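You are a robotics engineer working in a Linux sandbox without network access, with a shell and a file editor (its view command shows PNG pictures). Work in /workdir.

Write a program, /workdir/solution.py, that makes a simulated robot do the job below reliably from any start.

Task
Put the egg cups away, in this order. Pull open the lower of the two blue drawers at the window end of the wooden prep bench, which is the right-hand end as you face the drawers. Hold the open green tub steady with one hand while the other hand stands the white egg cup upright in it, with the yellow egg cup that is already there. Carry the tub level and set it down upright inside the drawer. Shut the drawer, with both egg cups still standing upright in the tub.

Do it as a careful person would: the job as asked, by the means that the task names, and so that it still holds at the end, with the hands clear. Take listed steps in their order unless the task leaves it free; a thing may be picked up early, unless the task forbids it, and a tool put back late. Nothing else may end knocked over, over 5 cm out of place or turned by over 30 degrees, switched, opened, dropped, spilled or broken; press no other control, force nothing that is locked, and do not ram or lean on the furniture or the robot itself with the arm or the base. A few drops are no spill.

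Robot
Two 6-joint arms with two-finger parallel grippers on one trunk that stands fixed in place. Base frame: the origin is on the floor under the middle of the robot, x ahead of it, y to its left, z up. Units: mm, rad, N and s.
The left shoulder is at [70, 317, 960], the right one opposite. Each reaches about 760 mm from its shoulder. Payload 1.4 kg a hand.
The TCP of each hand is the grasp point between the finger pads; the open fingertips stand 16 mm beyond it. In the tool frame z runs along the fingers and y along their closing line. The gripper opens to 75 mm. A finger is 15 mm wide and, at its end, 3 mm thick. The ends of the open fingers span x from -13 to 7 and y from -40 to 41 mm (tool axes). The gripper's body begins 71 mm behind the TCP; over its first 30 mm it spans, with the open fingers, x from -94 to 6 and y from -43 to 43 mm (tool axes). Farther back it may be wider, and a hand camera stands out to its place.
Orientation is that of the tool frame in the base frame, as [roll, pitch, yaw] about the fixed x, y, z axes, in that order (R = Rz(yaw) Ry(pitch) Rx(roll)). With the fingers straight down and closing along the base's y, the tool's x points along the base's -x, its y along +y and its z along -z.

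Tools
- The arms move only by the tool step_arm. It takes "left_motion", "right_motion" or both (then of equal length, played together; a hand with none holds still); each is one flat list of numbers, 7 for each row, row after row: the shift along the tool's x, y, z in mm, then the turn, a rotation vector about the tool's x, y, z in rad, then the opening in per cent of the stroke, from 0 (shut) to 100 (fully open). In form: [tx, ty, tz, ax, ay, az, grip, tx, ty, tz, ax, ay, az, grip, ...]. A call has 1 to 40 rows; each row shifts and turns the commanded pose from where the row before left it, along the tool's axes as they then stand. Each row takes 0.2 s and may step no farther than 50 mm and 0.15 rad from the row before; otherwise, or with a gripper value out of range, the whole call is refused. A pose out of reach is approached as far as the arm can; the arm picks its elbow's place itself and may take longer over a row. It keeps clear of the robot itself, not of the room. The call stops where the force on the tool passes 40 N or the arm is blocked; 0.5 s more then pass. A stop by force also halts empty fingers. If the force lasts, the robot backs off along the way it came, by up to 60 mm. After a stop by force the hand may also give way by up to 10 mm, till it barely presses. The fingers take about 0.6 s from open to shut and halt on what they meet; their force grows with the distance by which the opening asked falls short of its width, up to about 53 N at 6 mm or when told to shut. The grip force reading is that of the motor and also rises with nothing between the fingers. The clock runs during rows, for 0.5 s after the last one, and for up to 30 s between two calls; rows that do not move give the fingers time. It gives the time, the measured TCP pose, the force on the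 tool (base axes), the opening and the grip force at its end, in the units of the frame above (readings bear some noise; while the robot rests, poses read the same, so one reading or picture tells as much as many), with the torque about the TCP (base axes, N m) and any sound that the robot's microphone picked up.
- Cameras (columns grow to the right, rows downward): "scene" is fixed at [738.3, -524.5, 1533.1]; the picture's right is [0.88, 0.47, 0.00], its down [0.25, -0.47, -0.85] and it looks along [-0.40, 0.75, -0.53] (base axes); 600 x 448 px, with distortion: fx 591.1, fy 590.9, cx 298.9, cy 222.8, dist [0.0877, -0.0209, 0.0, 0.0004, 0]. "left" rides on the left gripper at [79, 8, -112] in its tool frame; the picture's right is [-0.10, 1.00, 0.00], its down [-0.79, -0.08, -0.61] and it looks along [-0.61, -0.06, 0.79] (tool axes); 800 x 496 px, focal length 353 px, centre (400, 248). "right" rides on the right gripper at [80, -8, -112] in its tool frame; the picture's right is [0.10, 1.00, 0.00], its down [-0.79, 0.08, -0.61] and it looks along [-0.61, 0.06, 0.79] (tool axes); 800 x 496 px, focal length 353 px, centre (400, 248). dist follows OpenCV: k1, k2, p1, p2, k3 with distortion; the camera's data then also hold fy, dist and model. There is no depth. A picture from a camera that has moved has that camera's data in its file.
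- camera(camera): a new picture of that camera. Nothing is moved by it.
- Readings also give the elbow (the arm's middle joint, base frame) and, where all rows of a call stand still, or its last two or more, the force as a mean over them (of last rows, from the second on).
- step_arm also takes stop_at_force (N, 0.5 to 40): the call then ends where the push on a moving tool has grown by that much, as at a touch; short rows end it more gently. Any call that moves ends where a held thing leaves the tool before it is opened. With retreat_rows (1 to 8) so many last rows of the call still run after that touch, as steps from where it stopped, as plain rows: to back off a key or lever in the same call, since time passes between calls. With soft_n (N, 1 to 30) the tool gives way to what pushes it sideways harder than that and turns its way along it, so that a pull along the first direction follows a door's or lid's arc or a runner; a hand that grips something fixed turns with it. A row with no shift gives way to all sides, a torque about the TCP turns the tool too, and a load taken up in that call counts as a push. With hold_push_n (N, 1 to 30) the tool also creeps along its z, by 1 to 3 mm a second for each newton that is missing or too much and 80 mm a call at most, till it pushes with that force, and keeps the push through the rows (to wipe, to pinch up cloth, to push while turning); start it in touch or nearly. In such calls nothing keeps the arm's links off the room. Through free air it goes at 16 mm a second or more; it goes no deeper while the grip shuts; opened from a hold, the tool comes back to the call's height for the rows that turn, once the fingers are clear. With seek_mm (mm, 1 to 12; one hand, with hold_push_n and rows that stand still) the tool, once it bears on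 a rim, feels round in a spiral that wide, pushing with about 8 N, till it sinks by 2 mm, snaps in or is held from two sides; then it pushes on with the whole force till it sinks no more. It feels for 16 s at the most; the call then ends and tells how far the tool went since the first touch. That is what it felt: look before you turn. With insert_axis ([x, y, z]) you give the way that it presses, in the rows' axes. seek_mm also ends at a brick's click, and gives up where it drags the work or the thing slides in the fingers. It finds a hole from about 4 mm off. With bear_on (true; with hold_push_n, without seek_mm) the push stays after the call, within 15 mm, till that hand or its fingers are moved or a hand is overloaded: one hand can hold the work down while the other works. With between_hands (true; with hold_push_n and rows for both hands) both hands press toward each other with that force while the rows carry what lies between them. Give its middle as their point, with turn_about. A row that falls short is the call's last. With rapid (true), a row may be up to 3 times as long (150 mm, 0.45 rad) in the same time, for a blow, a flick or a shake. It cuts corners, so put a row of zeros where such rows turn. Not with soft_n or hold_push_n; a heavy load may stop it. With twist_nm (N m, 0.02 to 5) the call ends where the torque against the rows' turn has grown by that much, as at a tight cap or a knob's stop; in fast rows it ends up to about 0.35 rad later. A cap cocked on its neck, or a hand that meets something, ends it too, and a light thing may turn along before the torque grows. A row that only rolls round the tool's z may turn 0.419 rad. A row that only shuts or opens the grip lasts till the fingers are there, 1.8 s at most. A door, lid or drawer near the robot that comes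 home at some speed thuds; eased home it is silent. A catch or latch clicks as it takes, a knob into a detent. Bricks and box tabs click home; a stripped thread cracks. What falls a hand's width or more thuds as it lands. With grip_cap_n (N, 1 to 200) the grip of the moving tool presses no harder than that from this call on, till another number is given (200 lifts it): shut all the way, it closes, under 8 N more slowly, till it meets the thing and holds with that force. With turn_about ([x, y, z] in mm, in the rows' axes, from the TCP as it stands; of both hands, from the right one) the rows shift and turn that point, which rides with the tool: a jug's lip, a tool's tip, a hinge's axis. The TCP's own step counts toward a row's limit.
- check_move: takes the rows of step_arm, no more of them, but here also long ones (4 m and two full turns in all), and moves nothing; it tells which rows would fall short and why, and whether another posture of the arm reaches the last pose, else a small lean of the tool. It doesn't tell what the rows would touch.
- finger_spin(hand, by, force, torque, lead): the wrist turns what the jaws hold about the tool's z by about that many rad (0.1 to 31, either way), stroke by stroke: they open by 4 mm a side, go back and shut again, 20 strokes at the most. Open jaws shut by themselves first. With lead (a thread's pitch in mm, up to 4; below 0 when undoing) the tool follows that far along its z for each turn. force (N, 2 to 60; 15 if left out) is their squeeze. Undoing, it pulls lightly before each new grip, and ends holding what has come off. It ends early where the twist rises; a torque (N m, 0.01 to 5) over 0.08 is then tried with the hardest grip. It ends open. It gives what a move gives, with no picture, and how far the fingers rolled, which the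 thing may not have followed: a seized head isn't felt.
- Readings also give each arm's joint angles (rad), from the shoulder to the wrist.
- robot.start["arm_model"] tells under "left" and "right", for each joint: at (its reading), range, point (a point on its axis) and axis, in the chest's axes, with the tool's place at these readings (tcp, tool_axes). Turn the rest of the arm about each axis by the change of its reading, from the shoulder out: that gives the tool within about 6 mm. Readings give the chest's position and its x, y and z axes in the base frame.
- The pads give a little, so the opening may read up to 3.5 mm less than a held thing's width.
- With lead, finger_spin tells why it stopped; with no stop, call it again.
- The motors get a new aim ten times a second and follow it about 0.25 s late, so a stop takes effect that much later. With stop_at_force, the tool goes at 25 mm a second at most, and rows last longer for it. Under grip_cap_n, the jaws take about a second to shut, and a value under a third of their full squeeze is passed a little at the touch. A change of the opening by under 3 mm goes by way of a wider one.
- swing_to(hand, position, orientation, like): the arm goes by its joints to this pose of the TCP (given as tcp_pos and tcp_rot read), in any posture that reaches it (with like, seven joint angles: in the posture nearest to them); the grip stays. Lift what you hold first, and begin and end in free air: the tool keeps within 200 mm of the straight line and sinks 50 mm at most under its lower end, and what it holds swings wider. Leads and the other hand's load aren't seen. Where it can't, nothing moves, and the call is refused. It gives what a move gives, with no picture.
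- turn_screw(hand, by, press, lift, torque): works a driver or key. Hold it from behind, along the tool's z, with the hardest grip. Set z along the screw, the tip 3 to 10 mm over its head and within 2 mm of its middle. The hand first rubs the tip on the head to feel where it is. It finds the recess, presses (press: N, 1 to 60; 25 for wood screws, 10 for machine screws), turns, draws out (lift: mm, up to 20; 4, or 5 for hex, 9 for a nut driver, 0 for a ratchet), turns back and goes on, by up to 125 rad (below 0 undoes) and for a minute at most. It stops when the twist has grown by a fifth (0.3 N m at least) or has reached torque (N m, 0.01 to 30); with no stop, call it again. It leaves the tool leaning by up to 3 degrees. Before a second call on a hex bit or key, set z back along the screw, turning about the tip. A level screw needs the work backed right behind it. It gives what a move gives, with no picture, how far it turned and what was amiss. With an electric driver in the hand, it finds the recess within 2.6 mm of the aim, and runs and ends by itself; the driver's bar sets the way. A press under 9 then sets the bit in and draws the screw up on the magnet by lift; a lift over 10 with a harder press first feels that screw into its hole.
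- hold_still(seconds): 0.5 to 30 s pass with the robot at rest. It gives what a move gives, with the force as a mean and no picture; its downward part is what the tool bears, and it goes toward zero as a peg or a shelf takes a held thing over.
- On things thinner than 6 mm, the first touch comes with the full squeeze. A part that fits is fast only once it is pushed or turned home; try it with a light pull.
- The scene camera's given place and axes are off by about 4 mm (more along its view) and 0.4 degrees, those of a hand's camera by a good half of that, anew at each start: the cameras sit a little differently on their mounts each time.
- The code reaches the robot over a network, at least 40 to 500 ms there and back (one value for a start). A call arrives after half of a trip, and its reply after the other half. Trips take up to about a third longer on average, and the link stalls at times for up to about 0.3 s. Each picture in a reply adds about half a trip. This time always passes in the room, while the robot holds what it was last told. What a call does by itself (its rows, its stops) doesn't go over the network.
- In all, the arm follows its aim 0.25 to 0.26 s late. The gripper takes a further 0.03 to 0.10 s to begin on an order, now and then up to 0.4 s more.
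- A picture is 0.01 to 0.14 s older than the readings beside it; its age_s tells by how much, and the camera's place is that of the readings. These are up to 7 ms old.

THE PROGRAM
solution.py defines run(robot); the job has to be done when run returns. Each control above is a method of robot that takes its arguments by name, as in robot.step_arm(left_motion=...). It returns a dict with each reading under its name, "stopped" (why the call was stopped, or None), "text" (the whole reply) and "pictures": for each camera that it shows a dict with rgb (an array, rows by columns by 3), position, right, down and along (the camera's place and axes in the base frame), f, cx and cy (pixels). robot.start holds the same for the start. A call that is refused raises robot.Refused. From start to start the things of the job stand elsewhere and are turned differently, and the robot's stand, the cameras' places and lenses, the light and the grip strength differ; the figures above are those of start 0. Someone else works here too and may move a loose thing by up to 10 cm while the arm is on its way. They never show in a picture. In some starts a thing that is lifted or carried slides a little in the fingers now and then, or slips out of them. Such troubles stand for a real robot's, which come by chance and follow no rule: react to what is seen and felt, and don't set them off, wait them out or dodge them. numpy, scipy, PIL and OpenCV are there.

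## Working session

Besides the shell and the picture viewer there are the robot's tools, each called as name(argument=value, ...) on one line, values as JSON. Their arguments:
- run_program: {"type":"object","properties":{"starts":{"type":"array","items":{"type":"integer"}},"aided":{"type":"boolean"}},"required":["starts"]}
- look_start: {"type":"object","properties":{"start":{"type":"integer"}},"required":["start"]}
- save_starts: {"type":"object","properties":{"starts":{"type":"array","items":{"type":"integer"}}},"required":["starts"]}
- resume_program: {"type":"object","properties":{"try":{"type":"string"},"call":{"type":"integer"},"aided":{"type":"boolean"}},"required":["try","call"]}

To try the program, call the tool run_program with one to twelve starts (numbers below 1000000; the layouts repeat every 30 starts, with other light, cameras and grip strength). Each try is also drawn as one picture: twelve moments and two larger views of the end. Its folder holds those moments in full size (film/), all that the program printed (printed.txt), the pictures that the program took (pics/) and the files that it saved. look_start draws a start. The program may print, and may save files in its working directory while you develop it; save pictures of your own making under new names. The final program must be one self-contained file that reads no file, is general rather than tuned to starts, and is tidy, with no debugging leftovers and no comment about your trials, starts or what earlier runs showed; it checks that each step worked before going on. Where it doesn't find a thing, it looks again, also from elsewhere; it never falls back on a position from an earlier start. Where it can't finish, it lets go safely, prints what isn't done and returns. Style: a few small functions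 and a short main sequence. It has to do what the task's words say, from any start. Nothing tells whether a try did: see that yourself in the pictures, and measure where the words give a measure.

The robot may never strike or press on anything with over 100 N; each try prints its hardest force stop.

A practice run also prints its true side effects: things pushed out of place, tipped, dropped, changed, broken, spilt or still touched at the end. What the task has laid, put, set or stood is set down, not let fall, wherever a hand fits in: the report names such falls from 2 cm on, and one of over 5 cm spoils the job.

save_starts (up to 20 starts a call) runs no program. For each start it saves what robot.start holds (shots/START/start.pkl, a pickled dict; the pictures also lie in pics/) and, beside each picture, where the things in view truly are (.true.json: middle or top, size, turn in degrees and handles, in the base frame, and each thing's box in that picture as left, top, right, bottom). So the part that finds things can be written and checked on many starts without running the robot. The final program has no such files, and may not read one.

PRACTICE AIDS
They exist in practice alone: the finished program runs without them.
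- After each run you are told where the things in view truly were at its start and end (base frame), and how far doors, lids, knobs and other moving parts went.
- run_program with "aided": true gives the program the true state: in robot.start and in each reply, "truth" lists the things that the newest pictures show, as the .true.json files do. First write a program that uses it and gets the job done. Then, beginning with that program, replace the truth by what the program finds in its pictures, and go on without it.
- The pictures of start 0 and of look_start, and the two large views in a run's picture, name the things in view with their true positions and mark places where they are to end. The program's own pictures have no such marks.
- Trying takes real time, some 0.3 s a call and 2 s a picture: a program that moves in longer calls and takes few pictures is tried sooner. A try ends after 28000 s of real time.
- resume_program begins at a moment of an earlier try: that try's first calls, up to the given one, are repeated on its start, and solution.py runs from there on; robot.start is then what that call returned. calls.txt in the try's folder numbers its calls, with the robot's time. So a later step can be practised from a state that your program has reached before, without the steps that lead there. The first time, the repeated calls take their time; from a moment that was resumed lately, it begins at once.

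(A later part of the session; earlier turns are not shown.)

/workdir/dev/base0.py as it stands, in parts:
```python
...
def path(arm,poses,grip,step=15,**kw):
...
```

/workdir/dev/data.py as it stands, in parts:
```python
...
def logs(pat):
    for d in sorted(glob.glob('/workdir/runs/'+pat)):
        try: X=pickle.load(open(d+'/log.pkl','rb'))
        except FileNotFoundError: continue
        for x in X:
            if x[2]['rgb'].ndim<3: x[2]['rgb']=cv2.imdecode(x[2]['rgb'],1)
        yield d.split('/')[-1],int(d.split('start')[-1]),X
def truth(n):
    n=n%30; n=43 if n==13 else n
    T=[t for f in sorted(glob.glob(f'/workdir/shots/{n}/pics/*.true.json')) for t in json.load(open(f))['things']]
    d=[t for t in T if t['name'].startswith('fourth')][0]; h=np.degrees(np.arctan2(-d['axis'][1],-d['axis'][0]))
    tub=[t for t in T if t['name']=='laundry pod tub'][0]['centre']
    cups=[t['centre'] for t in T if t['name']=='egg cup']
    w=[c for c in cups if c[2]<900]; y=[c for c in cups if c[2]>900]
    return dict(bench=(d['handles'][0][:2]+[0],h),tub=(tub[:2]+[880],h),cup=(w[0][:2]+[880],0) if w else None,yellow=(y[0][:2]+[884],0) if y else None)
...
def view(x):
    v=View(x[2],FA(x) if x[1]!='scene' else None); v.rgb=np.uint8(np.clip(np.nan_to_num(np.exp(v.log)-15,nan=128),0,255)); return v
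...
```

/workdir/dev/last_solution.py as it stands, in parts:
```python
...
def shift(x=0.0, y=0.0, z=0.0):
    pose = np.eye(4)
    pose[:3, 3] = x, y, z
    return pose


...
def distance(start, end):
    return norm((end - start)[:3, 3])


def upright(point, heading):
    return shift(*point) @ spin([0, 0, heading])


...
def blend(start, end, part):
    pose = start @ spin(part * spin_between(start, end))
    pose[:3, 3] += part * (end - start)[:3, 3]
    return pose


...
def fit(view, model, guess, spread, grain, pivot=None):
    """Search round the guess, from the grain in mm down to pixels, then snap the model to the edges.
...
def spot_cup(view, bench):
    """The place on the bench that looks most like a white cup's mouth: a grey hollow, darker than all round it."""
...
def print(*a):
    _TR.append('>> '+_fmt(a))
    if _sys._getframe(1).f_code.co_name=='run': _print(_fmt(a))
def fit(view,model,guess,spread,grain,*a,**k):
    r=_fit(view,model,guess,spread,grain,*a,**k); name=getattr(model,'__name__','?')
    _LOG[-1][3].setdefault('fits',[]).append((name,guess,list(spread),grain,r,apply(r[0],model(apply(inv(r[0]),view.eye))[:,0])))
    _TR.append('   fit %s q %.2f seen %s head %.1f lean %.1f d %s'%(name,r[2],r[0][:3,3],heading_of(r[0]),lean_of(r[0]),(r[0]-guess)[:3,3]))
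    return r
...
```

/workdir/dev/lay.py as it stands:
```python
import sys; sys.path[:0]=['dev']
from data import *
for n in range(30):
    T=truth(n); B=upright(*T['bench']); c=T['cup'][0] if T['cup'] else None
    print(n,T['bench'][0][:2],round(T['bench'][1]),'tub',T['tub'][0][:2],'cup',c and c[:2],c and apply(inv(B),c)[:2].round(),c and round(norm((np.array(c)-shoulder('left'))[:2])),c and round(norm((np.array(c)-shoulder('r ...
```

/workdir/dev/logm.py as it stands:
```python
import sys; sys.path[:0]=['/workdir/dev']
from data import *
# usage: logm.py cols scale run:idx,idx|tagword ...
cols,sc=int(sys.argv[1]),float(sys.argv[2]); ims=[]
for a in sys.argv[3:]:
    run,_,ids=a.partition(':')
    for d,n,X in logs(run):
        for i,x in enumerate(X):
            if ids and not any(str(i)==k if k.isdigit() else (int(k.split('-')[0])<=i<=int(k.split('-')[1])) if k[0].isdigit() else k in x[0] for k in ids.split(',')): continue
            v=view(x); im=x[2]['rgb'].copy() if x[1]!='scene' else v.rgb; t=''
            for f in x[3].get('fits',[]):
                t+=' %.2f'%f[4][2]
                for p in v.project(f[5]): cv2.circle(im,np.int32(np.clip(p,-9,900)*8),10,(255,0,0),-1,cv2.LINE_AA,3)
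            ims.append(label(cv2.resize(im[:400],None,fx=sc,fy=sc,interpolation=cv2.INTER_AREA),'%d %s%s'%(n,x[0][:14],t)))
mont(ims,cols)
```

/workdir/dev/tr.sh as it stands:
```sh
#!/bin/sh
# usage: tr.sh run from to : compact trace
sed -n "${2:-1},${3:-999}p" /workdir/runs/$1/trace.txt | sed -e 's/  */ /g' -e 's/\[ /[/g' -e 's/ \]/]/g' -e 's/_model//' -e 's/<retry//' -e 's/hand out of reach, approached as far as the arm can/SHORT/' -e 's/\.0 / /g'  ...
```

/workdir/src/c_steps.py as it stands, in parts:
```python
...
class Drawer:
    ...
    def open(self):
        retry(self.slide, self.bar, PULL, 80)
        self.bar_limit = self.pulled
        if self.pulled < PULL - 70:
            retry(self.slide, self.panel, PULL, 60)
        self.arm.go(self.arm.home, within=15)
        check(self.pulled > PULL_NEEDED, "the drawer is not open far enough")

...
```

```bash
cd /workdir && cat dev/data.py; ls runs runs/013*; ls shots | head -50 | tr '\n' ' '; python dev/lay.py | head -40
```

```text
import pickle,glob,json,cv2,numpy as np
def logs(pat):
    for d in sorted(glob.glob('/workdir/runs/'+pat)):
        try: X=pickle.load(open(d+'/log.pkl','rb'))
        except FileNotFoundError: continue
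        for x in X:
            if x[2]['rgb'].ndim<3: x[2]['rgb']=cv2.imdecode(x[2]['rgb'],1)
        yield d.split('/')[-1],int(d.split('start')[-1]),X
def truth(n):
    n=n%30; n=43 if n==13 else n
    T=[t for f in sorted(glob.glob(f'/workdir/shots/{n}/pics/*.true.json')) for t in json.load(open(f))['things']]
    d=[t for t in T if t['name'].startswith('fourth')][0]; h=np.degrees(np.arctan2(-d['axis'][1],-d['axis'][0]))
    tub=[t for t in T if t['name']=='laundry pod tub'][0]['centre']
    cups=[t['centre'] for t in T if t['name']=='egg cup']
    w=[c for c in cups if c[2]<900]; y=[c for c in cups if c[2]>900]
    return dict(bench=(d['handles'][0][:2]+[0],h),tub=(tub[:2]+[880],h),cup=(w[0][:2]+[880],0) if w else None,yellow=(y[0][:2]+[884],0) if y else None)
def shots():
    for d in sorted(glob.glob('/workdir/shots/*'),key=lambda s:int(s.split('/')[-1])):
        s=pickle.load(open(d+'/start.pkl','rb')); yield int(d.split('/')[-1]),s.get('pictures',s)
def mont(ims,cols,out='/workdir/dev/m.png'):
    h=max(i.shape[0] for i in ims); w=max(i.shape[1] for i in ims); M=np.zeros((h*((len(ims)+cols-1)//cols),w*cols,3),np.uint8)
    for k,i in enumerate(ims): M[k//cols*h:k//cols*h+i.shape[0],k%cols*w:k%cols*w+i.shape[1]]=i
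    cv2.imwrite(out,M[...,::-1])
def crop(rgb,c,r,size):
    return cv2.warpAffine(rgb,np.array([[size/2/r,0,size/2-c[0]*size/2/r],[0,size/2/r,size/2-c[1]*size/2/r]]),(size,size),flags=cv2.INTER_CUBIC)
import sys
G={}
exec(open('/workdir/src/a_core.py').read()+open('/workdir/src/b_vision.py').read(),G); globals().update({k:v for k,v in G.items() if k[0]!='_'})
class FA:
    def __init__(s,x):
        s.hand=x[1]; Arm.take(s,x[3]['last']); s.pose=x[3]['corr']@s.reading
def view(x):
    v=View(x[2],FA(x) if x[1]!='scene' else None); v.rgb=np.uint8(np.clip(np.nan_to_num(np.exp(v.log)-15,nan=128),0,255)); return v
def draw(v,model,pose,col=(255,0,0),im=None):
    im=v.rgb.copy() if im is None else im
    for p in v.project(apply(pose,model(apply(inv(pose),v.eye))[:,0])): cv2.circle(im,np.int32(np.clip(p,-9,900)*8),10,col,-1,cv2.LINE_AA,3)
    return im
def label(im,t): cv2.putText(im,t,(3,14),0,.5,(255,0,255),1,cv2.LINE_AA); return im
np.set_printoptions(precision=1,suppress=True,linewidth=200)
def steps():
    exec(open('/workdir/src/c_steps.py').read(),G); globals().update({k:v for k,v in G.items() if k[0]!='_'})
    class R: start={h+k:v for h in('left','right') for k,v in(('_tcp_pos',[0,0,0]),('_tcp_rot',[0,0,0]),('_gripper_width',75))}
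    return Arm(R,'left'),Arm(R,'right')
def pitch_of(p): return np.degrees(np.arcsin(-p[2,2]))
runs:
002_start1
004_start3
005_start3
006_start3
007_start3
008_start30
008_start31
008_start35
008_start37
008_start39
008_start41
008_start44
008_start49
008_start51
008_start52
008_start56
008_start59
009_start3
010_start0
010_start1
010_start10
010_start7
011_start0
011_start1
011_start14
011_start2
012_start2
013_start11
013_start14
013_start20
013_start29
013_start4
013_start43
013_start5
013_start9

runs/013_start11:
calls.txt
film
film.png
log.pkl
pics
printed.txt
solution.py
trace.txt

runs/013_start14:
calls.txt
film
film.png
log.pkl
pics
printed.txt
solution.py
trace.txt

runs/013_start20:
calls.txt
film
film.png
log.pkl
pics
printed.txt
solution.py
trace.txt

runs/013_start29:
calls.txt
film
film.png
log.pkl
pics
printed.txt
solution.py
trace.txt

runs/013_start4:
calls.txt
film
film.png
log.pkl
pics
printed.txt
solution.py
trace.txt

runs/013_start43:
calls.txt
film
film.png
log.pkl
pics
printed.txt
solution.py
trace.txt

runs/013_start5:
calls.txt
film
film.png
log.pkl
pics
printed.txt
solution.py
trace.txt

runs/013_start9:
calls.txt
film
film.png
log.pkl
pics
printed.txt
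solution.py
trace.txt
0 1 10 11 12 14 15 16 17 18 19 2 20 21 22 23 24 25 26 27 28 29 3 4 43 5 6 7 8 9 0 [490.0, 347.0] 45 tub [530.0, 417.0] cup [516.0, 639.0] [225. 188.] 568 1044
1 [492.0, -151.0] 0 tub [570.0, -130.0] cup [534.0, 141.0] [ 42. 292.] 500 647
2 [542.0, -101.0] 0 tub [620.0, -80.0] cup [638.0, 166.0] [ 96. 267.] 593 742
3 [542.0, -101.0] 0 tub [620.0, -80.0] cup [673.0, 224.0] [131. 325.] 618 806
4 [542.0, -51.0] 0 tub [620.0, -30.0] cup [579.0, 291.0] [ 37. 342.] 519 787
5 [455.0, 312.0] 45 tub [495.0, 382.0] cup [447.0, 564.0] [173. 184.] 468 947
6 [542.0, -101.0] 0 tub [620.0, -80.0] cup [681.0, 197.0] [139. 298.] 629 795
7 [592.0, -101.0] 0 tub [670.0, -80.0] cup [635.0, 224.0] [ 43. 325.] 580 778
8 [592.0, -51.0] 0 tub [670.0, -30.0] cup [687.0, 271.0] [ 95. 322.] 628 848
9 [492.0, -101.0] 0 tub [570.0, -80.0] cup [601.0, 160.0] [109. 261.] 559 710
10 [542.0, -151.0] 0 tub [620.0, -130.0] cup [698.0, 172.0] [156. 323.] 651 794
11 [525.0, 312.0] 45 tub [566.0, 382.0] cup [458.0, 583.0] [144. 239.] 488 969
12 [542.0, -51.0] 0 tub [620.0, -30.0] cup [627.0, 179.0] [ 85. 230.] 580 742
13 [455.0, 383.0] 45 tub [495.0, 453.0] cup [486.0, 626.0] [194. 150.] 536 1019
14 [419.0, 347.0] 45 tub [460.0, 417.0] cup [477.0, 556.0] [189. 107.] 489 952
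15 [542.0, -101.0] 0 tub [620.0, -80.0] cup [672.0, 160.0] [130. 261.] 628 766
16 [542.0, -151.0] 0 tub [620.0, -130.0] cup [646.0, 137.0] [104. 288.] 608 731
17 [492.0, -51.0] 0 tub [570.0, -30.0] cup [531.0, 168.0] [ 39. 219.] 489 664
18 [592.0, -101.0] 0 tub [670.0, -80.0] cup [710.0, 184.0] [118. 285.] 660 810
19 [542.0, -51.0] 0 tub [620.0, -30.0] cup [742.0, 108.0] [200. 159.] 709 795
20 [542.0, -151.0] 0 tub [620.0, -130.0] cup [690.0, 78.0] [148. 229.] 668 735
21 [542.0, -101.0] 0 tub [620.0, -80.0] cup [764.0, 63.0] [222. 164.] 743 792
22 [492.0, -51.0] 0 tub [570.0, -30.0] cup [678.0, 206.0] [186. 257.] 625 799
23 [542.0, -101.0] 0 tub [620.0, -80.0] cup [607.0, 181.0] [ 65. 282.] 560 728
24 [542.0, -151.0] 0 tub [620.0, -130.0] cup [612.0, 105.0] [ 70. 256.] 585 685
25 [542.0, -101.0] 0 tub [620.0, -80.0] cup [679.0, 231.0] [137. 332.] 623 816
26 [490.0, 347.0] 45 tub [530.0, 417.0] cup [476.0, 616.0] [180. 200.] 522 1006
27 [492.0, -101.0] 0 tub [570.0, -80.0] cup [545.0, 137.0] [ 53. 238.] 512 653
28 [542.0, -151.0] 0 tub [620.0, -130.0] cup [638.0, 166.0] [ 96. 317.] 593 742
29 [592.0, -151.0] 0 tub [670.0, -130.0] cup [648.0, 78.0] [ 56. 229.] 629 699
```

```bash
cd /workdir && cat > dev/z20.py <<'E'
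import sys; sys.path[:0]=['/workdir/dev']
from data import *
rng=np.random.default_rng(1)
for d,n,X in logs('01*'):
    T=truth(n); B=upright(*T['bench'])
    for x in X:
        if 'cup' not in x[0] or 'stand' in x[0] or 'count' in x[0] or x[1]!='left' or x[3]['last']['left_gripper_width']<70: continue
        v=view(x); C=shift(*T['cup'][0])
        # bench as believed
        b=[f for y in X[:2] for f in y[3].get('fits',[])]; bb=blend(b[0][4][1],b[1][4][1],.5) if len(b)==2 else B
        s,l=spot_cup(v,bb); dist=norm(v.eye-C[:3,3]); 
        if dist<135: continue
        el=np.degrees(np.arcsin((v.eye[2]-917)/norm(v.eye-C[:3,3]-[0,0,37])))
        r=fit(v,cup_model,s,[12,12,6,1,1,1],6)
        qs=[]
        for k in range(3):
            g=shift(*rng.normal(0,10,2),0)@r[1]; rr=fit(v,cup_model,g,[18,18,6,1,1,1],7); qs.append('%.2f/%.0f'%(rr[2],distance(rr[1],r[1])))
        fs=[]
        for k in range(4):
            a=rng.uniform(0,6.28); g=shift(90*np.cos(a),90*np.sin(a),0)@r[1]; rr=fit(v,cup_model,g,[18,18,6,1,1,1],7); fs.append('%.2f/%.0f'%(rr[2],distance(rr[1],r[1])))
        print(d[:3],n,x[0][:2],'d%.0f el%.0f spot %.2f err %.0f q %.2f err %.0f'%(dist,el,l,distance(s,C),r[2],distance(r[1],C)),*qs,'|',*fs)
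E
time python dev/z20.py
```

```text
010 10 12 d421 el31 spot 0.65 err 24 q 0.70 err 21 0.70/1 0.70/1 0.70/2 | 0.30/105 0.41/37 0.40/36 0.77/49
010 10 13 d268 el27 spot 0.70 err 22 q 0.67 err 23 0.67/0 0.67/0 0.67/0 | 0.44/100 0.06/72 0.39/116 0.40/111
010 10 14 d185 el18 spot 0.36 err 20 q 0.68 err 21 0.67/0 0.67/1 0.68/0 | 0.05/67 0.37/90 0.40/78 0.46/119
010 10 15 d166 el2 spot 0.00 err 646 q 0.00 err 646 0.00/21 0.00/12 0.00/21 | 0.00/90 0.00/90 0.00/90 0.00/90
010 7 11 d328 el40 spot 0.73 err 7 q 0.78 err 12 0.78/1 0.78/1 0.78/0 | 0.77/2 0.00/90 0.80/2 0.81/6
010 7 12 d257 el37 spot 0.53 err 9 q 0.75 err 6 0.77/1 0.75/0 0.75/0 | 0.31/23 0.62/13 0.76/4 0.31/21
010 7 13 d174 el32 spot 0.58 err 5 q 0.73 err 4 0.72/0 0.72/0 0.73/0 | 0.73/0 0.32/21 0.72/2 0.73/2
010 7 14 d150 el13 spot 0.06 err 243 q 0.71 err 246 0.61/51 0.71/2 0.63/52 | 0.67/24 0.73/78 0.56/73 0.73/74
011 0 14 d495 el26 spot 0.25 err 24 q 0.77 err 12 0.91/14 0.87/9 0.90/11 | 0.15/70 0.74/82 0.51/87 0.54/94
011 0 15 d460 el28 spot 0.37 err 11 q 0.72 err 2 0.87/27 0.68/20 0.82/24 | 0.54/70 0.61/36 0.26/81 0.61/26
011 0 16 d263 el38 spot 0.62 err 13 q 0.69 err 14 0.68/6 0.72/11 0.73/11 | 0.54/5 0.44/102 0.52/116 0.35/98
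011 0 17 d167 el34 spot 0.38 err 15 q 0.69 err 14 0.72/0 0.64/0 0.61/0 | 0.41/84 0.41/84 0.38/5 0.38/77
011 0 18 d154 el12 spot 0.00 err 94 q 0.72 err 66 0.53/44 0.80/70 0.51/43 | 0.56/88 0.53/76 0.32/131 0.27/128
011 1 11 d330 el44 spot 0.66 err 8 q 0.83 err 12 0.84/1 0.84/1 0.84/1 | 0.56/126 0.85/6 0.54/129 0.84/2
011 1 12 d253 el40 spot 0.67 err 9 q 0.85 err 10 0.84/1 0.85/1 0.85/0 | 0.74/3 0.57/135 0.48/110 0.44/152
011 1 13 d168 el38 spot 0.58 err 11 q 0.81 err 11 0.79/1 0.79/1 0.81/1 | 0.86/1 0.22/19 0.30/18 0.79/1
011 1 14 d139 el14 spot 0.12 err 131 q 0.68 err 132 0.65/1 0.66/2 0.68/3 | 0.61/15 0.75/102 0.57/16 0.60/29
011 2 10 d365 el38 spot 0.80 err 2 q 0.89 err 15 0.89/1 0.89/1 0.90/2 | 0.92/8 0.89/3 0.03/102 0.89/3
011 2 11 d255 el35 spot 0.53 err 3 q 0.85 err 14 0.85/1 0.85/0 0.85/1 | 0.83/1 0.63/24 0.54/6 0.83/1
011 2 12 d159 el29 spot 0.66 err 1 q 0.83 err 15 0.83/0 0.83/0 0.83/0 | 0.45/105 0.34/23 0.50/13 0.00/90
011 2 13 d136 el11 spot 0.16 err 70 q 0.61 err 81 0.91/62 0.66/28 0.91/62 | 0.53/119 0.57/37 0.57/119 0.90/63
013 11 14 d377 el38 spot 0.80 err 30 q 0.88 err 19 0.88/1 0.88/1 0.88/1 | 0.86/3 0.58/120 0.49/85 0.58/120
013 11 15 d277 el35 spot 0.80 err 27 q 0.79 err 19 0.79/0 0.79/0 0.79/0 | 0.79/1 0.79/1 0.79/1 0.18/35
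013 11 16 d190 el32 spot 0.75 err 14 q 0.81 err 19 0.81/0 0.81/0 0.81/0 | 0.29/115 0.82/0 0.45/130 0.49/131
013 11 17 d166 el10 spot 0.03 err 97 q 0.57 err 93 0.58/3 0.58/1 0.58/1 | 0.94/108 0.94/108 0.58/66 0.29/140
013 14 14 d409 el34 spot 0.72 err 27 q 0.93 err 29 0.93/1 0.93/1 0.93/0 | 0.50/98 0.40/38 0.94/7 0.47/107
013 14 15 d244 el41 spot 0.78 err 30 q 0.86 err 27 0.86/0 0.86/0 0.86/0 | 0.40/98 0.86/1 0.30/84 0.34/91
013 14 16 d167 el42 spot 0.73 err 23 q 0.87 err 26 0.87/0 0.86/0 0.87/0 | 0.00/90 0.87/0 0.29/30 0.31/30
013 20 10 d385 el31 spot 0.70 err 15 q 0.88 err 12 0.88/1 0.88/0 0.88/0 | 0.41/105 0.49/113 0.41/105 0.88/8
013 20 11 d255 el26 spot 0.66 err 18 q 0.85 err 16 0.85/0 0.85/0 0.85/0 | 0.14/129 0.00/90 0.00/90 0.85/1
013 20 12 d172 el14 spot 0.28 err 96 q 0.59 err 113 0.64/22 0.64/22 0.64/22 | 0.77/127 0.48/104 0.64/22 0.49/20
013 20 13 d383 el31 spot 0.73 err 11 q 0.88 err 9 0.88/0 0.88/1 0.88/1 | 0.49/113 0.90/8 0.90/7 0.00/90
013 20 14 d252 el26 spot 0.63 err 14 q 0.86 err 16 0.86/0 0.86/0 0.86/0 | 0.00/90 0.84/2 0.41/140 0.16/132
013 20 15 d172 el14 spot 0.29 err 87 q 0.56 err 101 0.62/28 0.62/26 0.61/18 | 0.76/116 0.40/111 0.61/20 0.36/32
013 20 16 d382 el31 spot 0.72 err 9 q 0.88 err 9 0.88/0 0.88/0 0.88/1 | 0.90/53 0.88/5 0.44/30 0.39/101
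013 20 17 d252 el26 spot 0.62 err 18 q 0.84 err 16 0.84/0 0.84/1 0.84/0 | 0.84/1 0.84/1 0.84/1 0.84/1
013 20 18 d172 el14 spot 0.32 err 90 q 0.55 err 102 0.64/55 0.63/58 0.64/56 | 0.42/56 0.63/64 0.56/53 0.76/112
013 20 19 d382 el31 spot 0.75 err 11 q 0.88 err 9 0.88/1 0.88/1 0.88/1 | 0.90/9 0.90/7 0.87/53 0.38/99
013 20 20 d250 el25 spot 0.58 err 19 q 0.85 err 16 0.85/0 0.85/0 0.85/0 | 0.42/8 0.10/74 0.85/1 0.08/75
013 20 21 d172 el15 spot 0.30 err 90 q 0.56 err 104 0.66/27 0.64/30 0.66/28 | 0.58/88 0.77/119 0.59/22 0.43/94
013 29 10 d310 el33 spot 0.63 err 14 q 0.94 err 11 0.96/1 0.96/0 0.96/1 | 0.38/127 0.08/115 0.45/121 0.41/134
013 29 11 d261 el27 spot 0.63 err 29 q 0.84 err 17 0.84/1 0.84/1 0.84/1 | 0.82/1 0.27/36 0.84/2 0.84/1
013 29 12 d180 el18 spot 0.47 err 51 q 0.94 err 56 0.94/0 0.94/0 0.94/0 | 0.94/0 0.94/0 0.48/45 0.02/90
013 29 13 d140 el0 spot 0.00 err 515 q 0.08 err 515 0.15/18 0.11/18 0.15/8 | 0.00/90 0.00/90 0.21/128 0.00/90
013 4 10 d309 el46 spot 0.14 err 242 q 0.47 err 249 0.47/2 0.45/1 0.49/13 | 0.53/56 0.44/83 0.14/77 0.28/76
013 4 11 d312 el36 spot 0.13 err 301 q 0.15 err 299 0.34/45 0.41/67 0.41/66 | 0.37/91 0.32/102 0.54/119 0.36/70
013 4 12 d306 el45 spot 0.18 err 15 q 0.97 err 12 0.97/1 0.97/1 0.97/0 | 0.96/3 0.20/21 0.00/90 0.97/4
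013 4 13 d308 el46 spot 0.14 err 296 q 0.15 err 294 0.45/64 0.17/9 0.17/14 | 0.38/90 0.41/72 0.44/93 0.38/76
013 4 14 d309 el36 spot 0.13 err 301 q 0.15 err 299 0.41/66 0.41/67 0.42/67 | 0.50/111 0.44/72 0.06/54 0.47/88
013 4 15 d307 el46 spot 0.16 err 9 q 0.95 err 13 0.95/1 0.95/1 0.95/0 | 0.14/140 0.00/90 0.00/90 0.21/26
013 4 16 d305 el46 spot 0.15 err 243 q 0.35 err 235 0.33/4 0.38/43 0.41/30 | 0.33/48 0.17/92 0.33/48 0.15/92
013 4 17 d314 el36 spot 0.14 err 303 q 0.41 err 318 0.43/27 0.45/17 0.50/76 | 0.55/107 0.42/79 0.29/83 0.13/66
013 4 18 d308 el46 spot 0.18 err 15 q 0.98 err 12 0.98/1 0.98/1 0.98/0 | 0.96/4 0.00/90 0.33/27 0.30/21
013 4 19 d306 el46 spot 0.14 err 243 q 0.41 err 249 0.41/2 0.41/2 0.41/1 | 0.52/56 0.12/76 0.11/74 0.13/76
013 4 20 d311 el36 spot 0.14 err 301 q 0.15 err 299 0.47/70 0.47/68 0.41/67 | 0.41/123 0.47/76 0.55/101 0.28/71
013 4 21 d308 el46 spot 0.16 err 9 q 0.95 err 11 0.95/1 0.95/1 0.96/1 | 0.24/28 0.23/27 0.00/90 0.95/7
013 43 14 d414 el33 spot 0.80 err 9 q 0.87 err 20 0.88/4 0.88/4 0.88/5 | 0.88/7 0.40/120 0.84/9 0.40/148
013 43 15 d258 el37 spot 0.80 err 17 q 0.80 err 22 0.81/1 0.79/0 0.81/1 | 0.80/2 0.76/2 0.80/2 0.36/18
013 43 16 d170 el42 spot 0.80 err 14 q 0.86 err 21 0.86/0 0.86/0 0.86/0 | 0.38/111 0.86/1 0.35/118 0.85/1
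013 43 17 d136 el14 spot 0.03 err 50 q 0.36 err 30 0.78/44 0.78/44 0.78/44 | 0.83/46 0.52/122 0.83/46 0.39/93
013 5 14 d410 el34 spot 0.80 err 37 q 0.92 err 32 0.92/2 0.92/0 0.92/2 | 0.92/8 0.92/8 0.87/7 0.90/5
013 5 15 d286 el33 spot 0.78 err 34 q 0.87 err 33 0.87/0 0.87/0 0.87/0 | 0.38/97 0.00/90 0.38/101 0.37/99
013 5 16 d199 el31 spot 0.70 err 37 q 0.83 err 33 0.84/0 0.83/0 0.84/0 | 0.00/90 0.27/23 0.67/11 0.43/127
013 5 17 d176 el9 spot 0.00 err 520 q 0.00 err 520 0.00/33 0.00/4 0.00/25 | 0.00/90 0.00/90 0.00/90 0.00/90
013 9 10 d344 el42 spot 0.69 err 14 q 0.78 err 15 0.78/0 0.78/0 0.78/0 | 0.78/3 0.46/23 0.72/20 0.76/3
013 9 11 d252 el39 spot 0.65 err 14 q 0.67 err 13 0.67/0 0.67/0 0.67/0 | 0.25/141 0.68/3 0.00/90 0.67/1
013 9 12 d167 el37 spot 0.24 err 14 q 0.66 err 13 0.66/0 0.66/1 0.66/0 | 0.32/20 0.35/27 0.29/14 0.33/16
013 9 13 d333 el42 spot 0.22 err 8 q 0.78 err 15 0.78/1 0.78/2 0.76/1 | 0.77/5 0.42/24 0.54/9 0.31/25
013 9 14 d325 el40 spot 0.20 err 225 q 0.17 err 222 0.15/2 0.17/2 0.17/3 | 0.45/109 0.47/80 0.45/109 0.38/91
013 9 15 d372 el38 spot 0.58 err 9 q 0.77 err 10 0.77/0 0.78/2 0.77/0 | 0.01/92 0.44/109 0.44/108 0.45/106
013 9 16 d252 el39 spot 0.27 err 18 q 0.70 err 15 0.70/0 0.69/0 0.70/1 | 0.00/90 0.38/19 0.00/90 0.14/125
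013 9 17 d171 el36 spot 0.24 err 17 q 0.67 err 15 0.67/0 0.67/0 0.67/0 | 0.27/31 0.00/90 0.00/90 0.51/37
013 9 18 d332 el42 spot 0.22 err 8 q 0.79 err 15 0.76/1 0.78/1 0.76/2 | 0.46/19 0.34/35 0.75/3 0.45/22
013 9 19 d325 el40 spot 0.15 err 223 q 0.15 err 221 0.36/66 0.34/69 0.33/68 | 0.00/88 0.45/101 0.44/76 0.47/116
013 9 20 d375 el38 spot 0.43 err 9 q 0.81 err 10 0.81/1 0.81/1 0.82/1 | 0.44/103 0.83/7 0.79/3 0.00/90
013 9 21 d251 el40 spot 0.65 err 18 q 0.70 err 15 0.70/0 0.70/0 0.70/0 | 0.33/145 0.56/48 0.72/4 0.42/148
013 9 22 d170 el36 spot 0.54 err 15 q 0.67 err 15 0.65/0 0.65/1 0.67/0 | 0.41/10 0.33/131 0.16/104 0.07/66
013 9 23 d141 el13 spot 0.17 err 77 q 0.46 err 75 0.39/10 0.73/68 0.52/5 | 0.65/69 0.30/106 0.62/103 0.67/69
real	3m22.656s
user	3m29.215s
sys	0m3.137s
```

```bash
cd /workdir && python dev/logm.py 3 0.62 '013_start11:17-18' '013_start29:12-14' '013_start20:12' '013_start43:17-18' '013_start9:23-24' '013_start5:17-18'
```

```text
(no output)
```

View /workdir/dev/m.png

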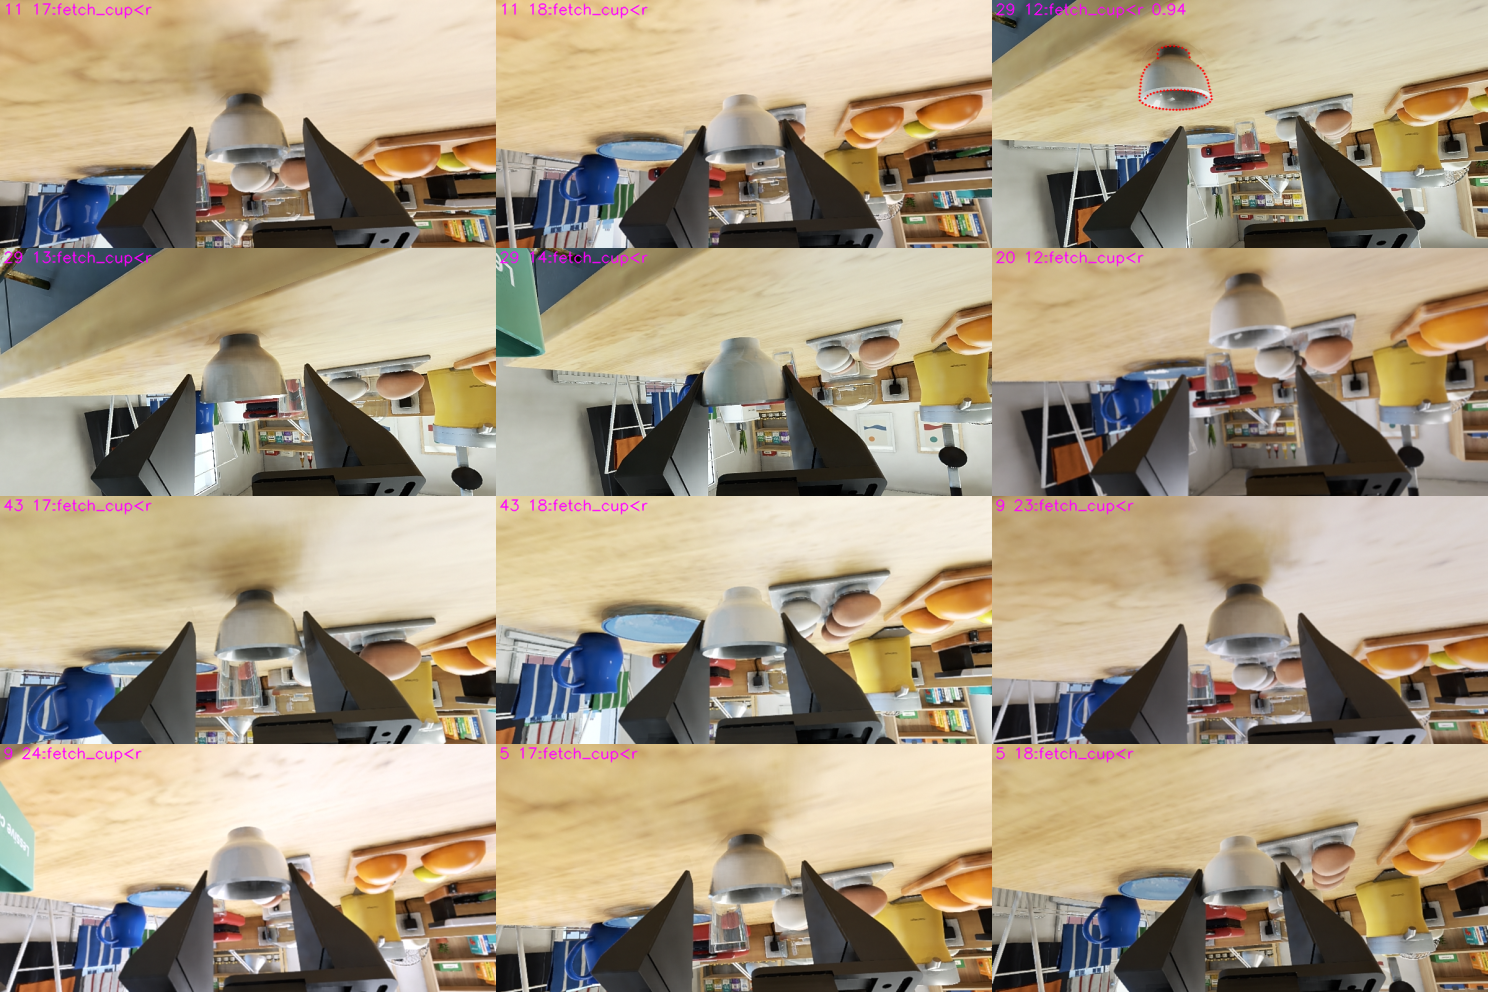

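```bash
cd /workdir && grep -n "pic\|track\|spot" runs/013_start29/trace.txt | cut -c1-200 | sed -e 's/  */ /g' | sed -n 5,45p; cat runs/013_start29/printed.txt
```

```text
32: #26 [pic 4 scene] egg[648, 78, 898] t0 y73.0 lau[670, -130, 907] t0 y90.0
35: #28 [pic 5 right] egg[648, 78, 898] t0 y73.0 lau[670, -130, 907] t0 y90.0 egg[685, -155, 902] t0 y90.0
38: #30 [pic 6 right] egg[648, 78, 898] t0 y73.0 lau[670, -130, 907] t0 y90.0 egg[685, -155, 902] t0 y90.0
44: #34 [pic 7 right] egg[648, 78, 898] t0 y73.0 lau[670, -131, 908] t0 y90.0 egg[685, -155, 903] t0 y90.0
46:>> track 0.94 [0.1 2.4 3.8] [0.4 0.1 0.3] lean 0.45
49: #37 [pic 8 right] egg[648, 78, 898] t0 y73.0 lau[669, -130, 913] t1 y90.0 egg[685, -154, 908] t1 y90.0
51:>> track 0.97 [ 5. 2.6 -14.5] [ 0.5 -2.1 2. ] lean 1.47
54: #40 [pic 9 right] egg[648, 78, 898] t0 y73.0 lau[444, -15, 919] t2 y128.0 egg[472, -24, 914] t2 y128.0
56:>> track 0.34 [-4.4 -0.2 -6.2] [ 0.2 5.2 -1.8] lean 4.79
58: #42 [pic 10 left] egg[648, 78, 898] t0 y73.0 lau[444, -15, 918] t2 y128.0 egg[471, -24, 914] t2 y128.0
59:>> spot [634.9 82.7 880. ] 0.63
61: #44 [pic 11 left] egg[648, 78, 898] t0 y73.0 lau[444, -15, 918] t2 y128.0 egg[471, -24, 914] t2 y128.0
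62:>> spot [622.5 91.2 880. ] 0.63
65: #46 [pic 12 left] egg[642, 22, 898] t0 y66.0 lau[444, -15, 918] t2 y128.0 egg[471, -24, 914] t2 y128.0
66:>> spot [628. 31.4 880. ] 0.47
71: #49 [pic 13 left] egg[642, 22, 898] t0 y66.0 lau[443, -15, 918] t2 y128.0 egg[471, -24, 914] t2 y128.0
75: #53 [pic 14 left] egg[603, 40, 964] t1 y67.0 lau[443, -15, 918] t2 y128.0 egg[470, -24, 914] t2 y128.0
76: #54 [pic 15 right] egg[603, 40, 964] t1 y67.0 lau[443, -15, 918] t2 y128.0 egg[470, -24, 914] t2 y128.0
78:>> track 0.37 [-4.7 3.8 -3.9] [1.8 5.1 1.3] lean 4.93
81: #57 [pic 16 left] egg[356, 83, 1045] t0 y54.0 lau[443, -15, 918] t2 y128.0 egg[470, -23, 914] t2 y128.0
84: #59 [pic 17 left] egg[417, 19, 972] t1 y54.0 lau[443, -15, 918] t2 y128.0 egg[470, -23, 914] t2 y128.0
88: #62 [pic 18 left] egg[418, 16, 924] t1 y54.0 lau[442, -15, 918] t2 y128.0 egg[470, -23, 914] t2 y128.0
96: #68 [pic 19 left] egg[418, 15, 912] t2 y54.0 lau[442, -15, 917] t2 y129.0 egg[469, -24, 913] t2 y129.0
102: #70 [pic 20 right] egg[417, 15, 912] t2 y54.0 lau[442, -15, 917] t2 y129.0 egg[469, -24, 913] t2 y129.0
104:>> track 0.57 [ -1.7 -0.5 -13.5] [-1. 1.4 0.3] lean 1.72
107: #73 [pic 21 right] egg[513, -130, 628] t2 y18.0 lau[515, -168, 632] t2 y92.0 egg[531, -191, 627] t2 y92.0
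109:>> track 0.50 [ 0. -2.6 6.7] [-1.2 -1.4 -0.7] lean 2.23
116: #79 [pic 22 right] egg[533, -129, 620] t0 y17.0 lau[534, -167, 625] t0 y91.0 egg[551, -191, 620] t0 y92.0
```

```bash
cd /workdir && sh dev/tr.sh 013_start29 40 57; grep -h "track" runs/01[0-3]*/trace.txt | sed -e 's/  */ /g' | cut -c10-70 | awk '{printf "%s | ", $0; if (NR%2==0) print ""}' | head -60; python dev/logm.py 3 0.62 '013_start29:7-9,15,20,21'
```

```text
 #31 77.1 r go<pinch_tub<fetch_tub [672 -214 925] w 30.1 
 #32 78.2 r go<pinch_tub<fetch_tub [672 -214 924] w 30.1 
 #33 79.8 r grip<pinch_tub<fetch_tub [671 -213 922] w 2.6 
>> pitch 44 width 2.60
 #34 [pic 7 right] egg[648, 78, 898] t0 y73 lau[670, -131, 908] t0 y90 egg[685, -155, 903] t0 y90.0
 fit tub q 0.94 seen [675.8 -120.9 881.5] head 2.3 lean 0.5 d [0.1 2.4 3.8]
>> track 0.94 [0.1 2.4 3.8] [0.4 0.1 0.3] lean 0.45
 #35 82.3 r go<carry<fetch_tub [666 -215 940] w 2.6 
 #36 83.4 r go<carry<fetch_tub [670 -214 945] w 2.5 
 #37 [pic 8 right] egg[648, 78, 898] t0 y73 lau[669, -130, 913] t1 y90 egg[685, -154, 908] t1 y90.0
 fit tub q 0.97 seen [679.4 -121.5 885.9] head 3.8 lean 1.5 d [4.8 2.7 -14.6]
>> track 0.97 [5. 2.6 -14.5] [0.5 -2.1 2.] lean 1.47
 #38 88.5 r go<carry<fetch_tub [501 -84 946] w 1.9 
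 #39 89.6 r go<carry<fetch_tub [496 -78 952] w 1.9 
 #40 [pic 9 right] egg[648, 78, 898] t0 y73 lau[444, -15, 919] t2 y128 egg[472, -24, 914] t2 y128.0
 fit tub q 0.34 seen [448.8 -12. 900.7] head 38.4 lean 4.8 d [-3.1 -3. -6.2]
>> track 0.34 [-4.4 -0.2 -6.2] [0.2 5.2 -1.8] lean 4.79
 #41 94.2 l go<find_cup<fetch_cup [575 152 1044] w 75.1 
0.57 [0.7 1.8 3.3] [ 1.3 -0.4 0.5] lean 1.38 | 0.57 [0.4 2.1 3.5] [ 1.4 -0.4 0.5] lean 1.28 | 
0.62 [1.2 1.3 3.3] [ 1.5 -0.6 1. ] lean 1.45 | 0.64 [1.4 1.9 4.5] [ 1.4 -0.8 1.3] lean 1.42 | 
0.68 [ 2.2 -0.2 3.1] [ 0.5 -1.2 1.2] lean 0.69 | 0.62 [0.5 2.2 3.1] [ 1.4 -1. 0.4] lean 1.93 | 
0.92 [-0.8 0.9 3.2] [1.2 0.4 0. ] lean 1.20 | 0.93 [-1.2 2.1 2.9] [1.4 0.5 0.1] lean 1.45 | 
0.87 [-2.9 -1.5 4.2] [ 0.9 0.7 -1.3] lean 1.27 | 0.86 [-1.2 3.8 4.8] [ 1.1 0.1 -0.7] lean 1.15 | 
0.77 [1.6 0.4 3.2] [ 0.8 -0.9 0.2] lean 1.08 | 0.94 [0.7 1.4 0.8] [ 1.2 -0.6 1.2] lean 1.58 | 
0.85 [ 0.5 -5.2 2.5] [-0.7 0.4 0.4] lean 0.49 | 0.86 [ 0.1 -4.4 2.7] [-0.8 0.2 0.2] lean 0.64 | 
0.88 [-0.2 -0.7 3.1] [-1.2 0.5 -0.1] lean 1.40 | 0.68 [-0.5 2.9 2.3] [ 0.6 -0.3 -2.7] lean 0.37 | 
0.63 [-1.7 4.3 2.5] [ 1.5 0.6 -0.7] lean 2.42 | 0.59 [-0.6 3.8 3.4] [ 1.3 0.2 -1.1] lean 1.99 | 
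0.62 [-1.1 2.3 2.5] [ 1.2 0.1 -0.7] lean 1.79 | 0.62 [-2.3 4.4 1. ] [ 0.3 1. -2.3] lean 1.39 | 
0.87 [-1.5 0.7 1.4] [ 1. 0.6 -0.1] lean 1.22 | 0.88 [-1.7 4.7 1.8] [ 0.9 0.6 -0.3] lean 1.71 | 
0.87 [-1.7 5.1 1.9] [ 0.9 0.5 -0. ] lean 1.06 | 0.86 [-1.8 5.3 1.2] [1. 0.5 0.2] lean 1.14 | 
0.78 [-5.4 2.7 1.4] [-0.3 1.9 -0.8] lean 1.53 | 0.88 [ 0.5 3.3 -0.9] [ 0.9 -1.5 0.1] lean 1.89 | 
0.89 [1.1 2.3 0.9] [ 1.1 0.1 -0. ] lean 1.14 | 0.90 [1.1 1.7 1.2] [ 1. 0. -0.4] lean 0.81 | 
0.88 [-0.7 -1.6 1.5] [ 1.3 0. -0.1] lean 1.40 | 0.85 [-0.3 -1.5 3.4] [ 1.3 -0.2 -0. ] lean 1.40 | 
0.88 [-5. -4.4 6.3] [-0.7 1.7 -1.7] lean 1.94 | 0.81 [ 2.2 1. -5.2] [ 1. -1.7 -0. ] lean 2.03 | 
0.80 [-1.1 -2.8 0.8] [0.4 0.4 0.2] lean 0.44 | 0.85 [-2.2 -1.5 1. ] [ 0.3 0.4 -0.1] lean 1.06 | 
0.83 [-1.6 -2.4 1. ] [ 0.1 0.5 -0.1] lean 0.82 | 0.68 [2.5 1.3 0.3] [ 0.1 -0.4 -1.1] lean 0.32 | 
0.58 [1.9 1.6 0.4] [ 0. -0. -0.9] lean 0.82 | 0.58 [3.1 0.4 0.5] [-0.2 -0. -1.1] lean 0.78 | 
0.55 [ 2.8 1.7 -1.3] [-0.5 -0.6 -0.3] lean 0.39 | 0.93 [ 0.9 3. 10.8] [ 0.1 -10.8 -0. ] lean 11.23 | 
0.84 [ 0.7 -4.6 0.8] [-0.1 0.1 0.2] lean 0.28 | 0.83 [ 0.3 -1.2 1.2] [-0.1 0.1 0.3] lean 0.63 | 
0.88 [ 0.4 -2.7 1.6] [-0.4 0.2 -0.1] lean 0.20 | 0.90 [ 1.3 -2.6 0.3] [-0.4 0.1 -1.1] lean 0.18 | 
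0.91 [-0.7 -2.1 0.8] [-0.1 -0.2 -0.3] lean 0.89 | 0.91 [ 0. -2.8 1.5] [-0.1 -0.2 -0.4] lean 0.82 | 
0.95 [-3.7 -3.7 -1.8] [-0.8 5.1 -0.6] lean 5.94 | 0.93 [-0.3 2.9 0.9] [-0. -0.1 0.1] lean 0.65 | 
0.88 [-0.1 2.6 0.1] [ 0. 0.3 -0.1] lean 0.08 | 0.88 [-0.3 3. 0.3] [-0.1 0.4 -0.7] lean 0.99 | 
0.83 [-0.5 3.6 0.7] [0.1 0.3 0.3] lean 0.13 | 0.94 [0.1 2.4 3.8] [0.4 0.1 0.3] lean 0.45 | 
0.97 [ 5. 2.6 -14.5] [ 0.5 -2.1 2. ] lean 1.47 | 0.34 [-4.4 -0.2 -6.2] [ 0.2 5.2 -1.8] lean 4.79 | 
0.37 [-4.7 3.8 -3.9] [1.8 5.1 1.3] lean 4.93 | 0.57 [ -1.7 -0.5 -13.5] [-1. 1.4 0.3] lean 1.72 | 
0.50 [ 0. -2.6 6.7] [-1.2 -1.4 -0.7] lean 2.23 | 0.87 [-1. 0.1 -0.2] [-0.1 0.4 0.1] lean 0.17 | 
0.87 [-1.2 0.2 -0.4] [-0.2 0.4 -0.3] lean 0.69 | 0.80 [-2.8 0.1 -0.1] [0.2 0.4 0.8] lean 0.10 | 
0.82 [-0.3 -2.9 0.4] [0.1 0.2 0.7] lean 0.20 | 0.85 [-0.8 -4.3 0.5] [-0.1 0.3 0.3] lean 0.33 | 
0.88 [-0.8 0.2 0.9] [-0.4 0.5 0.2] lean 0.37 | 0.64 [2.5 1.6 0.2] [ 0.1 -0.3 -0.7] lean 0.56 | 
0.64 [ 2.5 0.9 -0.3] [ 0.1 0.2 -0.5] lean 0.25 | 0.63 [ 2.8 0.8 -0.7] [ 0.1 0.2 -0.7] lean 0.30 | 
0.62 [ 2.4 -1.1 -2. ] [-0.4 -0. -0.5] lean 0.54 | 0.59 [-3.7 6.7 -2.2] [-0.4 0.8 0. ] lean 1.87 | 
0.89 [ 0.1 -1.9 1.1] [0.1 0.4 0.3] lean 0.40 | 0.90 [-0.6 -1.7 1.2] [0. 0.6 0.1] lean 1.14 | 
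0.90 [ 0.1 -2.7 1.1] [-0.2 0.5 0.1] lean 0.48 | 0.85 [-0.6 2.9 2.5] [-0.2 0.4 -1.5] lean 0.44 | 
0.84 [-2.9 2.9 3.8] [ 0.4 0.1 -0.2] lean 0.80 | 0.83 [-1.7 1.8 4.6] [ 0.4 -0.1 -0.4] lean 0.62 | 
0.87 [-1.4 -0.9 3.3] [-0.5 -0.1 0. ] lean 0.66 | 0.86 [-2.9 7.1 4.1] [-0. -0. -0.3] lean 0.39 | 
0.89 [0.1 1.3 0.3] [0.3 0.2 0. ] lean 0.32 | 0.89 [-0.4 5.9 0.7] [ 0.3 0.3 -0.1] lean 0.35 | 
0.88 [-0.8 5.2 0.9] [0.3 0.2 0.2] lean 0.69 | 0.86 [0.3 4.7 1.2] [0.3 0.1 0.1] lean 0.60 | 
0.82 [-3.6 -0.7 -0.1] [-1.7 1.8 -0.7] lean 2.14 | 0.92 [1.5 0.6 0.5] [ 0.2 -0.2 -0.2] lean 1.42 | 
```

View /workdir/dev/m.png

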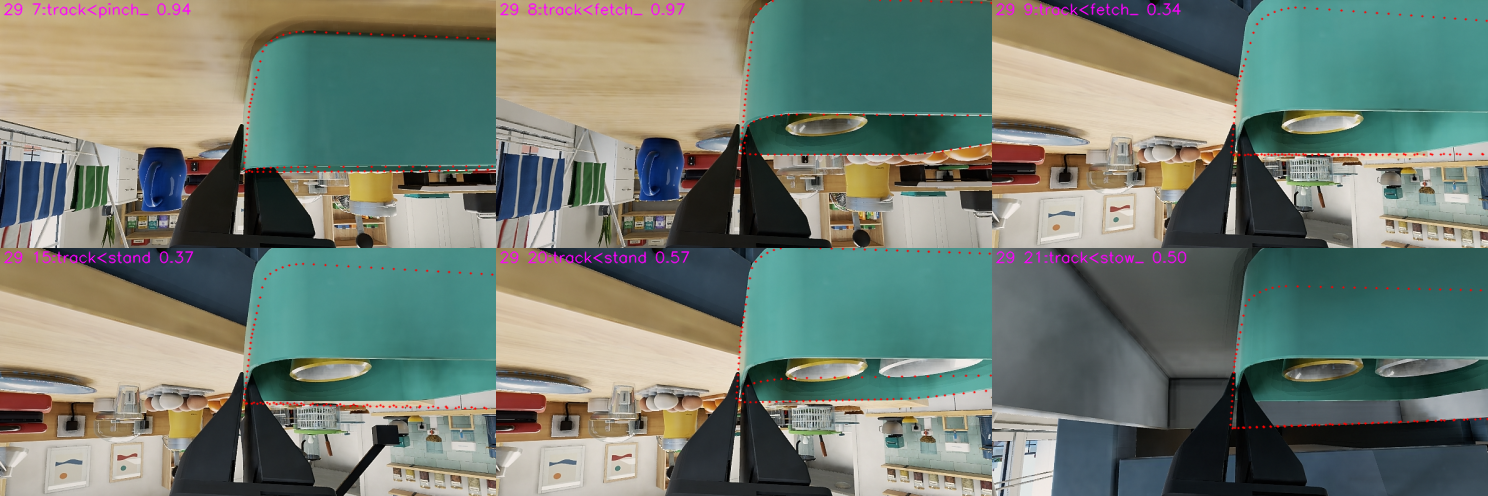

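```bash
cd /workdir && grep -l "lean 11.23" runs/*/trace.txt; grep -l "lean 5.94" runs/*/trace.txt; for r in $(grep -l "lean 11.23\|lean 5.94" runs/*/trace.txt); do grep -n -B9 -A5 ">> track.*\(lean 11.23\|lean 5.94\)" $r | sed -e 's/  */ /g' -e 's/lag \[[^]]*\] //' | cut -c1-170; echo; done
```

```text
runs/013_start11/trace.txt
runs/013_start14/trace.txt
113->> cups [ 14.9 -24.7 4.6] 0.93 [-1.4 37.3 4.5] 0.99
114- #76 158.3 l go<stand_cup [ 303 326 1040] w 60.9 
115- #77 [pic 24 right] egg[433, 24, 921] t1 y18.0 lau[457, -4, 927] t1 y129.0 egg[484, -14, 922] t1 y129.0
116- fit tub_model q 0.55 seen [448.5 -9.5 900.2] head 39.5 lean 0.4 d [ 1. 3.1 -1.4]
117->> track 0.55 [ 2.8 1.7 -1.3] [-0.5 -0.6 -0.3] lean 0.39
118- #78 166.5 r go<carry<stow_tub [530 157 646] w 2.6 
119- #79 167.7 r go<carry<stow_tub [534 163 652] w 2.6 
120- #80 [pic 25 right] egg[451, 243, 633] t1 y22.0 lau[476, 216, 638] t1 y133.0 egg[504, 208, 633] t1 y133.0
121- fit tub_model q 0.93 seen [465.5 214.4 624.8] head 43.6 lean 11.2 d [-1.5 2.7 10.8]
122:>> track 0.93 [ 0.9 3. 10.8] [ 0.1 -10.8 -0. ] lean 11.23
123- #81 171.0 r press<stow_tub [537 167 642] w 2.6 
124- #82 173.3 r press<stow_tub [539 168 643] w 2.6 
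125->> down [ 9.4 -0.3 6.8]
126- #83 175.4 r grip<stow_tub [538 166 641] w 24.1 
127- #84 178.6 r stow_tub [543 173 743] w 24.1 

115- #80 166.0 l go<stand_cup [ 363 25 1053] w 59.3 
116- #81 [pic 23 left] egg[406, 8, 920] t1 y-110.0 lau[430, -18, 925] t1 y131.0 egg[457, -27, 920] t1 y131.0
117- fit tub_model q 0.93 seen [449.1 -15.5 899.7] head 39.0 lean 1.1 d [-0.7 -2.5 0.5]
118- fit cup_in_tub_model q 0.94 seen [475.9 -24.9 904.4] head 39.1 lean 1.1 d [11. 10. 0.4]
119- fit cup_in_tub_model q 0.97 seen [425.3 12.2 903.9] head 39.1 lean 1.1 d [ 2. -4.1 0.6]
120->> cups [ 14.8 -24.2 4.7] 0.94 [-1. 36.5 4.6] 0.97
121- #82 170.9 l go<stand_cup [ 273 314 1036] w 59.3 
122- #83 [pic 24 right] egg[406, 8, 920] t1 y-110.0 lau[430, -19, 925] t1 y131.0 egg[457, -27, 920] t1 y131.0
123- fit tub_model q 0.95 seen [449.3 -18.2 897.5] head 38.7 lean 5.9 d [-0.5 -5.2 -1.7]
124:>> track 0.95 [-3.7 -3.7 -1.8] [-0.8 5.1 -0.6] lean 5.94
125- #84 179.4 r go<carry<stow_tub [446 209 649] w 2.2 
126- #85 180.4 r go<carry<stow_tub [450 215 654] w 2.2 
127- #86 [pic 25 right] egg[364, 296, 630] t0 y-106.0 lau[389, 271, 635] t0 y135.0 egg[417, 265, 630] t0 y135.0
128- fit tub_model q 0.93 seen [411.6 280.3 614.1] head 43.4 lean 0.6 d [-2.2 1.9 0.9]
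129->> track 0.93 [-0.3 2.9 0.9] [-0. -0.1 0.1] lean 0.65
```

```bash
cd /workdir && cat > dev/dist.py <<'E'
import sys,glob,pickle,numpy as np
sys.path[:0]=['/workdir/dev']
from data import *
# in-hand offsets and moves of loose things, from the logged truth
for d in sorted(glob.glob('/workdir/runs/'+sys.argv[1])):
    try: X=pickle.load(open(d+'/log.pkl','rb'))
    except FileNotFoundError: continue
    out=[]; prev={}
    for i,x in enumerate(X):
        T=x[3].get('truth') or []; L=x[3]['last']
        for t in T:
            if t['name'] not in('egg cup','laundry pod tub'): continue
            c=np.array(t['centre']); k=t['name'][0]; held=None
            for h in('left','right'):
                p=np.array(L[h+'_tcp_pos']); w=L[h+'_gripper_width']
                if (k=='l' and w<5 and np.linalg.norm(p-c)<130) or (k=='e' and 44<w<56 and np.linalg.norm(p-c)<45): held=h
            if held: out.append('%s%s%.0f/%s'%(k,held[0],L[held+'_tcp_pos'][2]-c[2],t.get('tilt')))
            elif abs(c[2]-(907 if k=='l' else 898))<1.5:
                if k in prev and np.linalg.norm(prev[k]-c)>4: out.append('MOVED %s %s@%d'%(k,c-prev[k],i))
                prev[k]=c
    print(d.split('/')[-1],*out)
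E
python dev/dist.py '0*'
```

```text
Traceback (most recent call last):
  File "/workdir/dev/dist.py", line 10, in <module>
    T=x[3].get('truth') or []; L=x[3]['last']
                                 ~~~~^^^^^^^^
KeyError: 'last'
```

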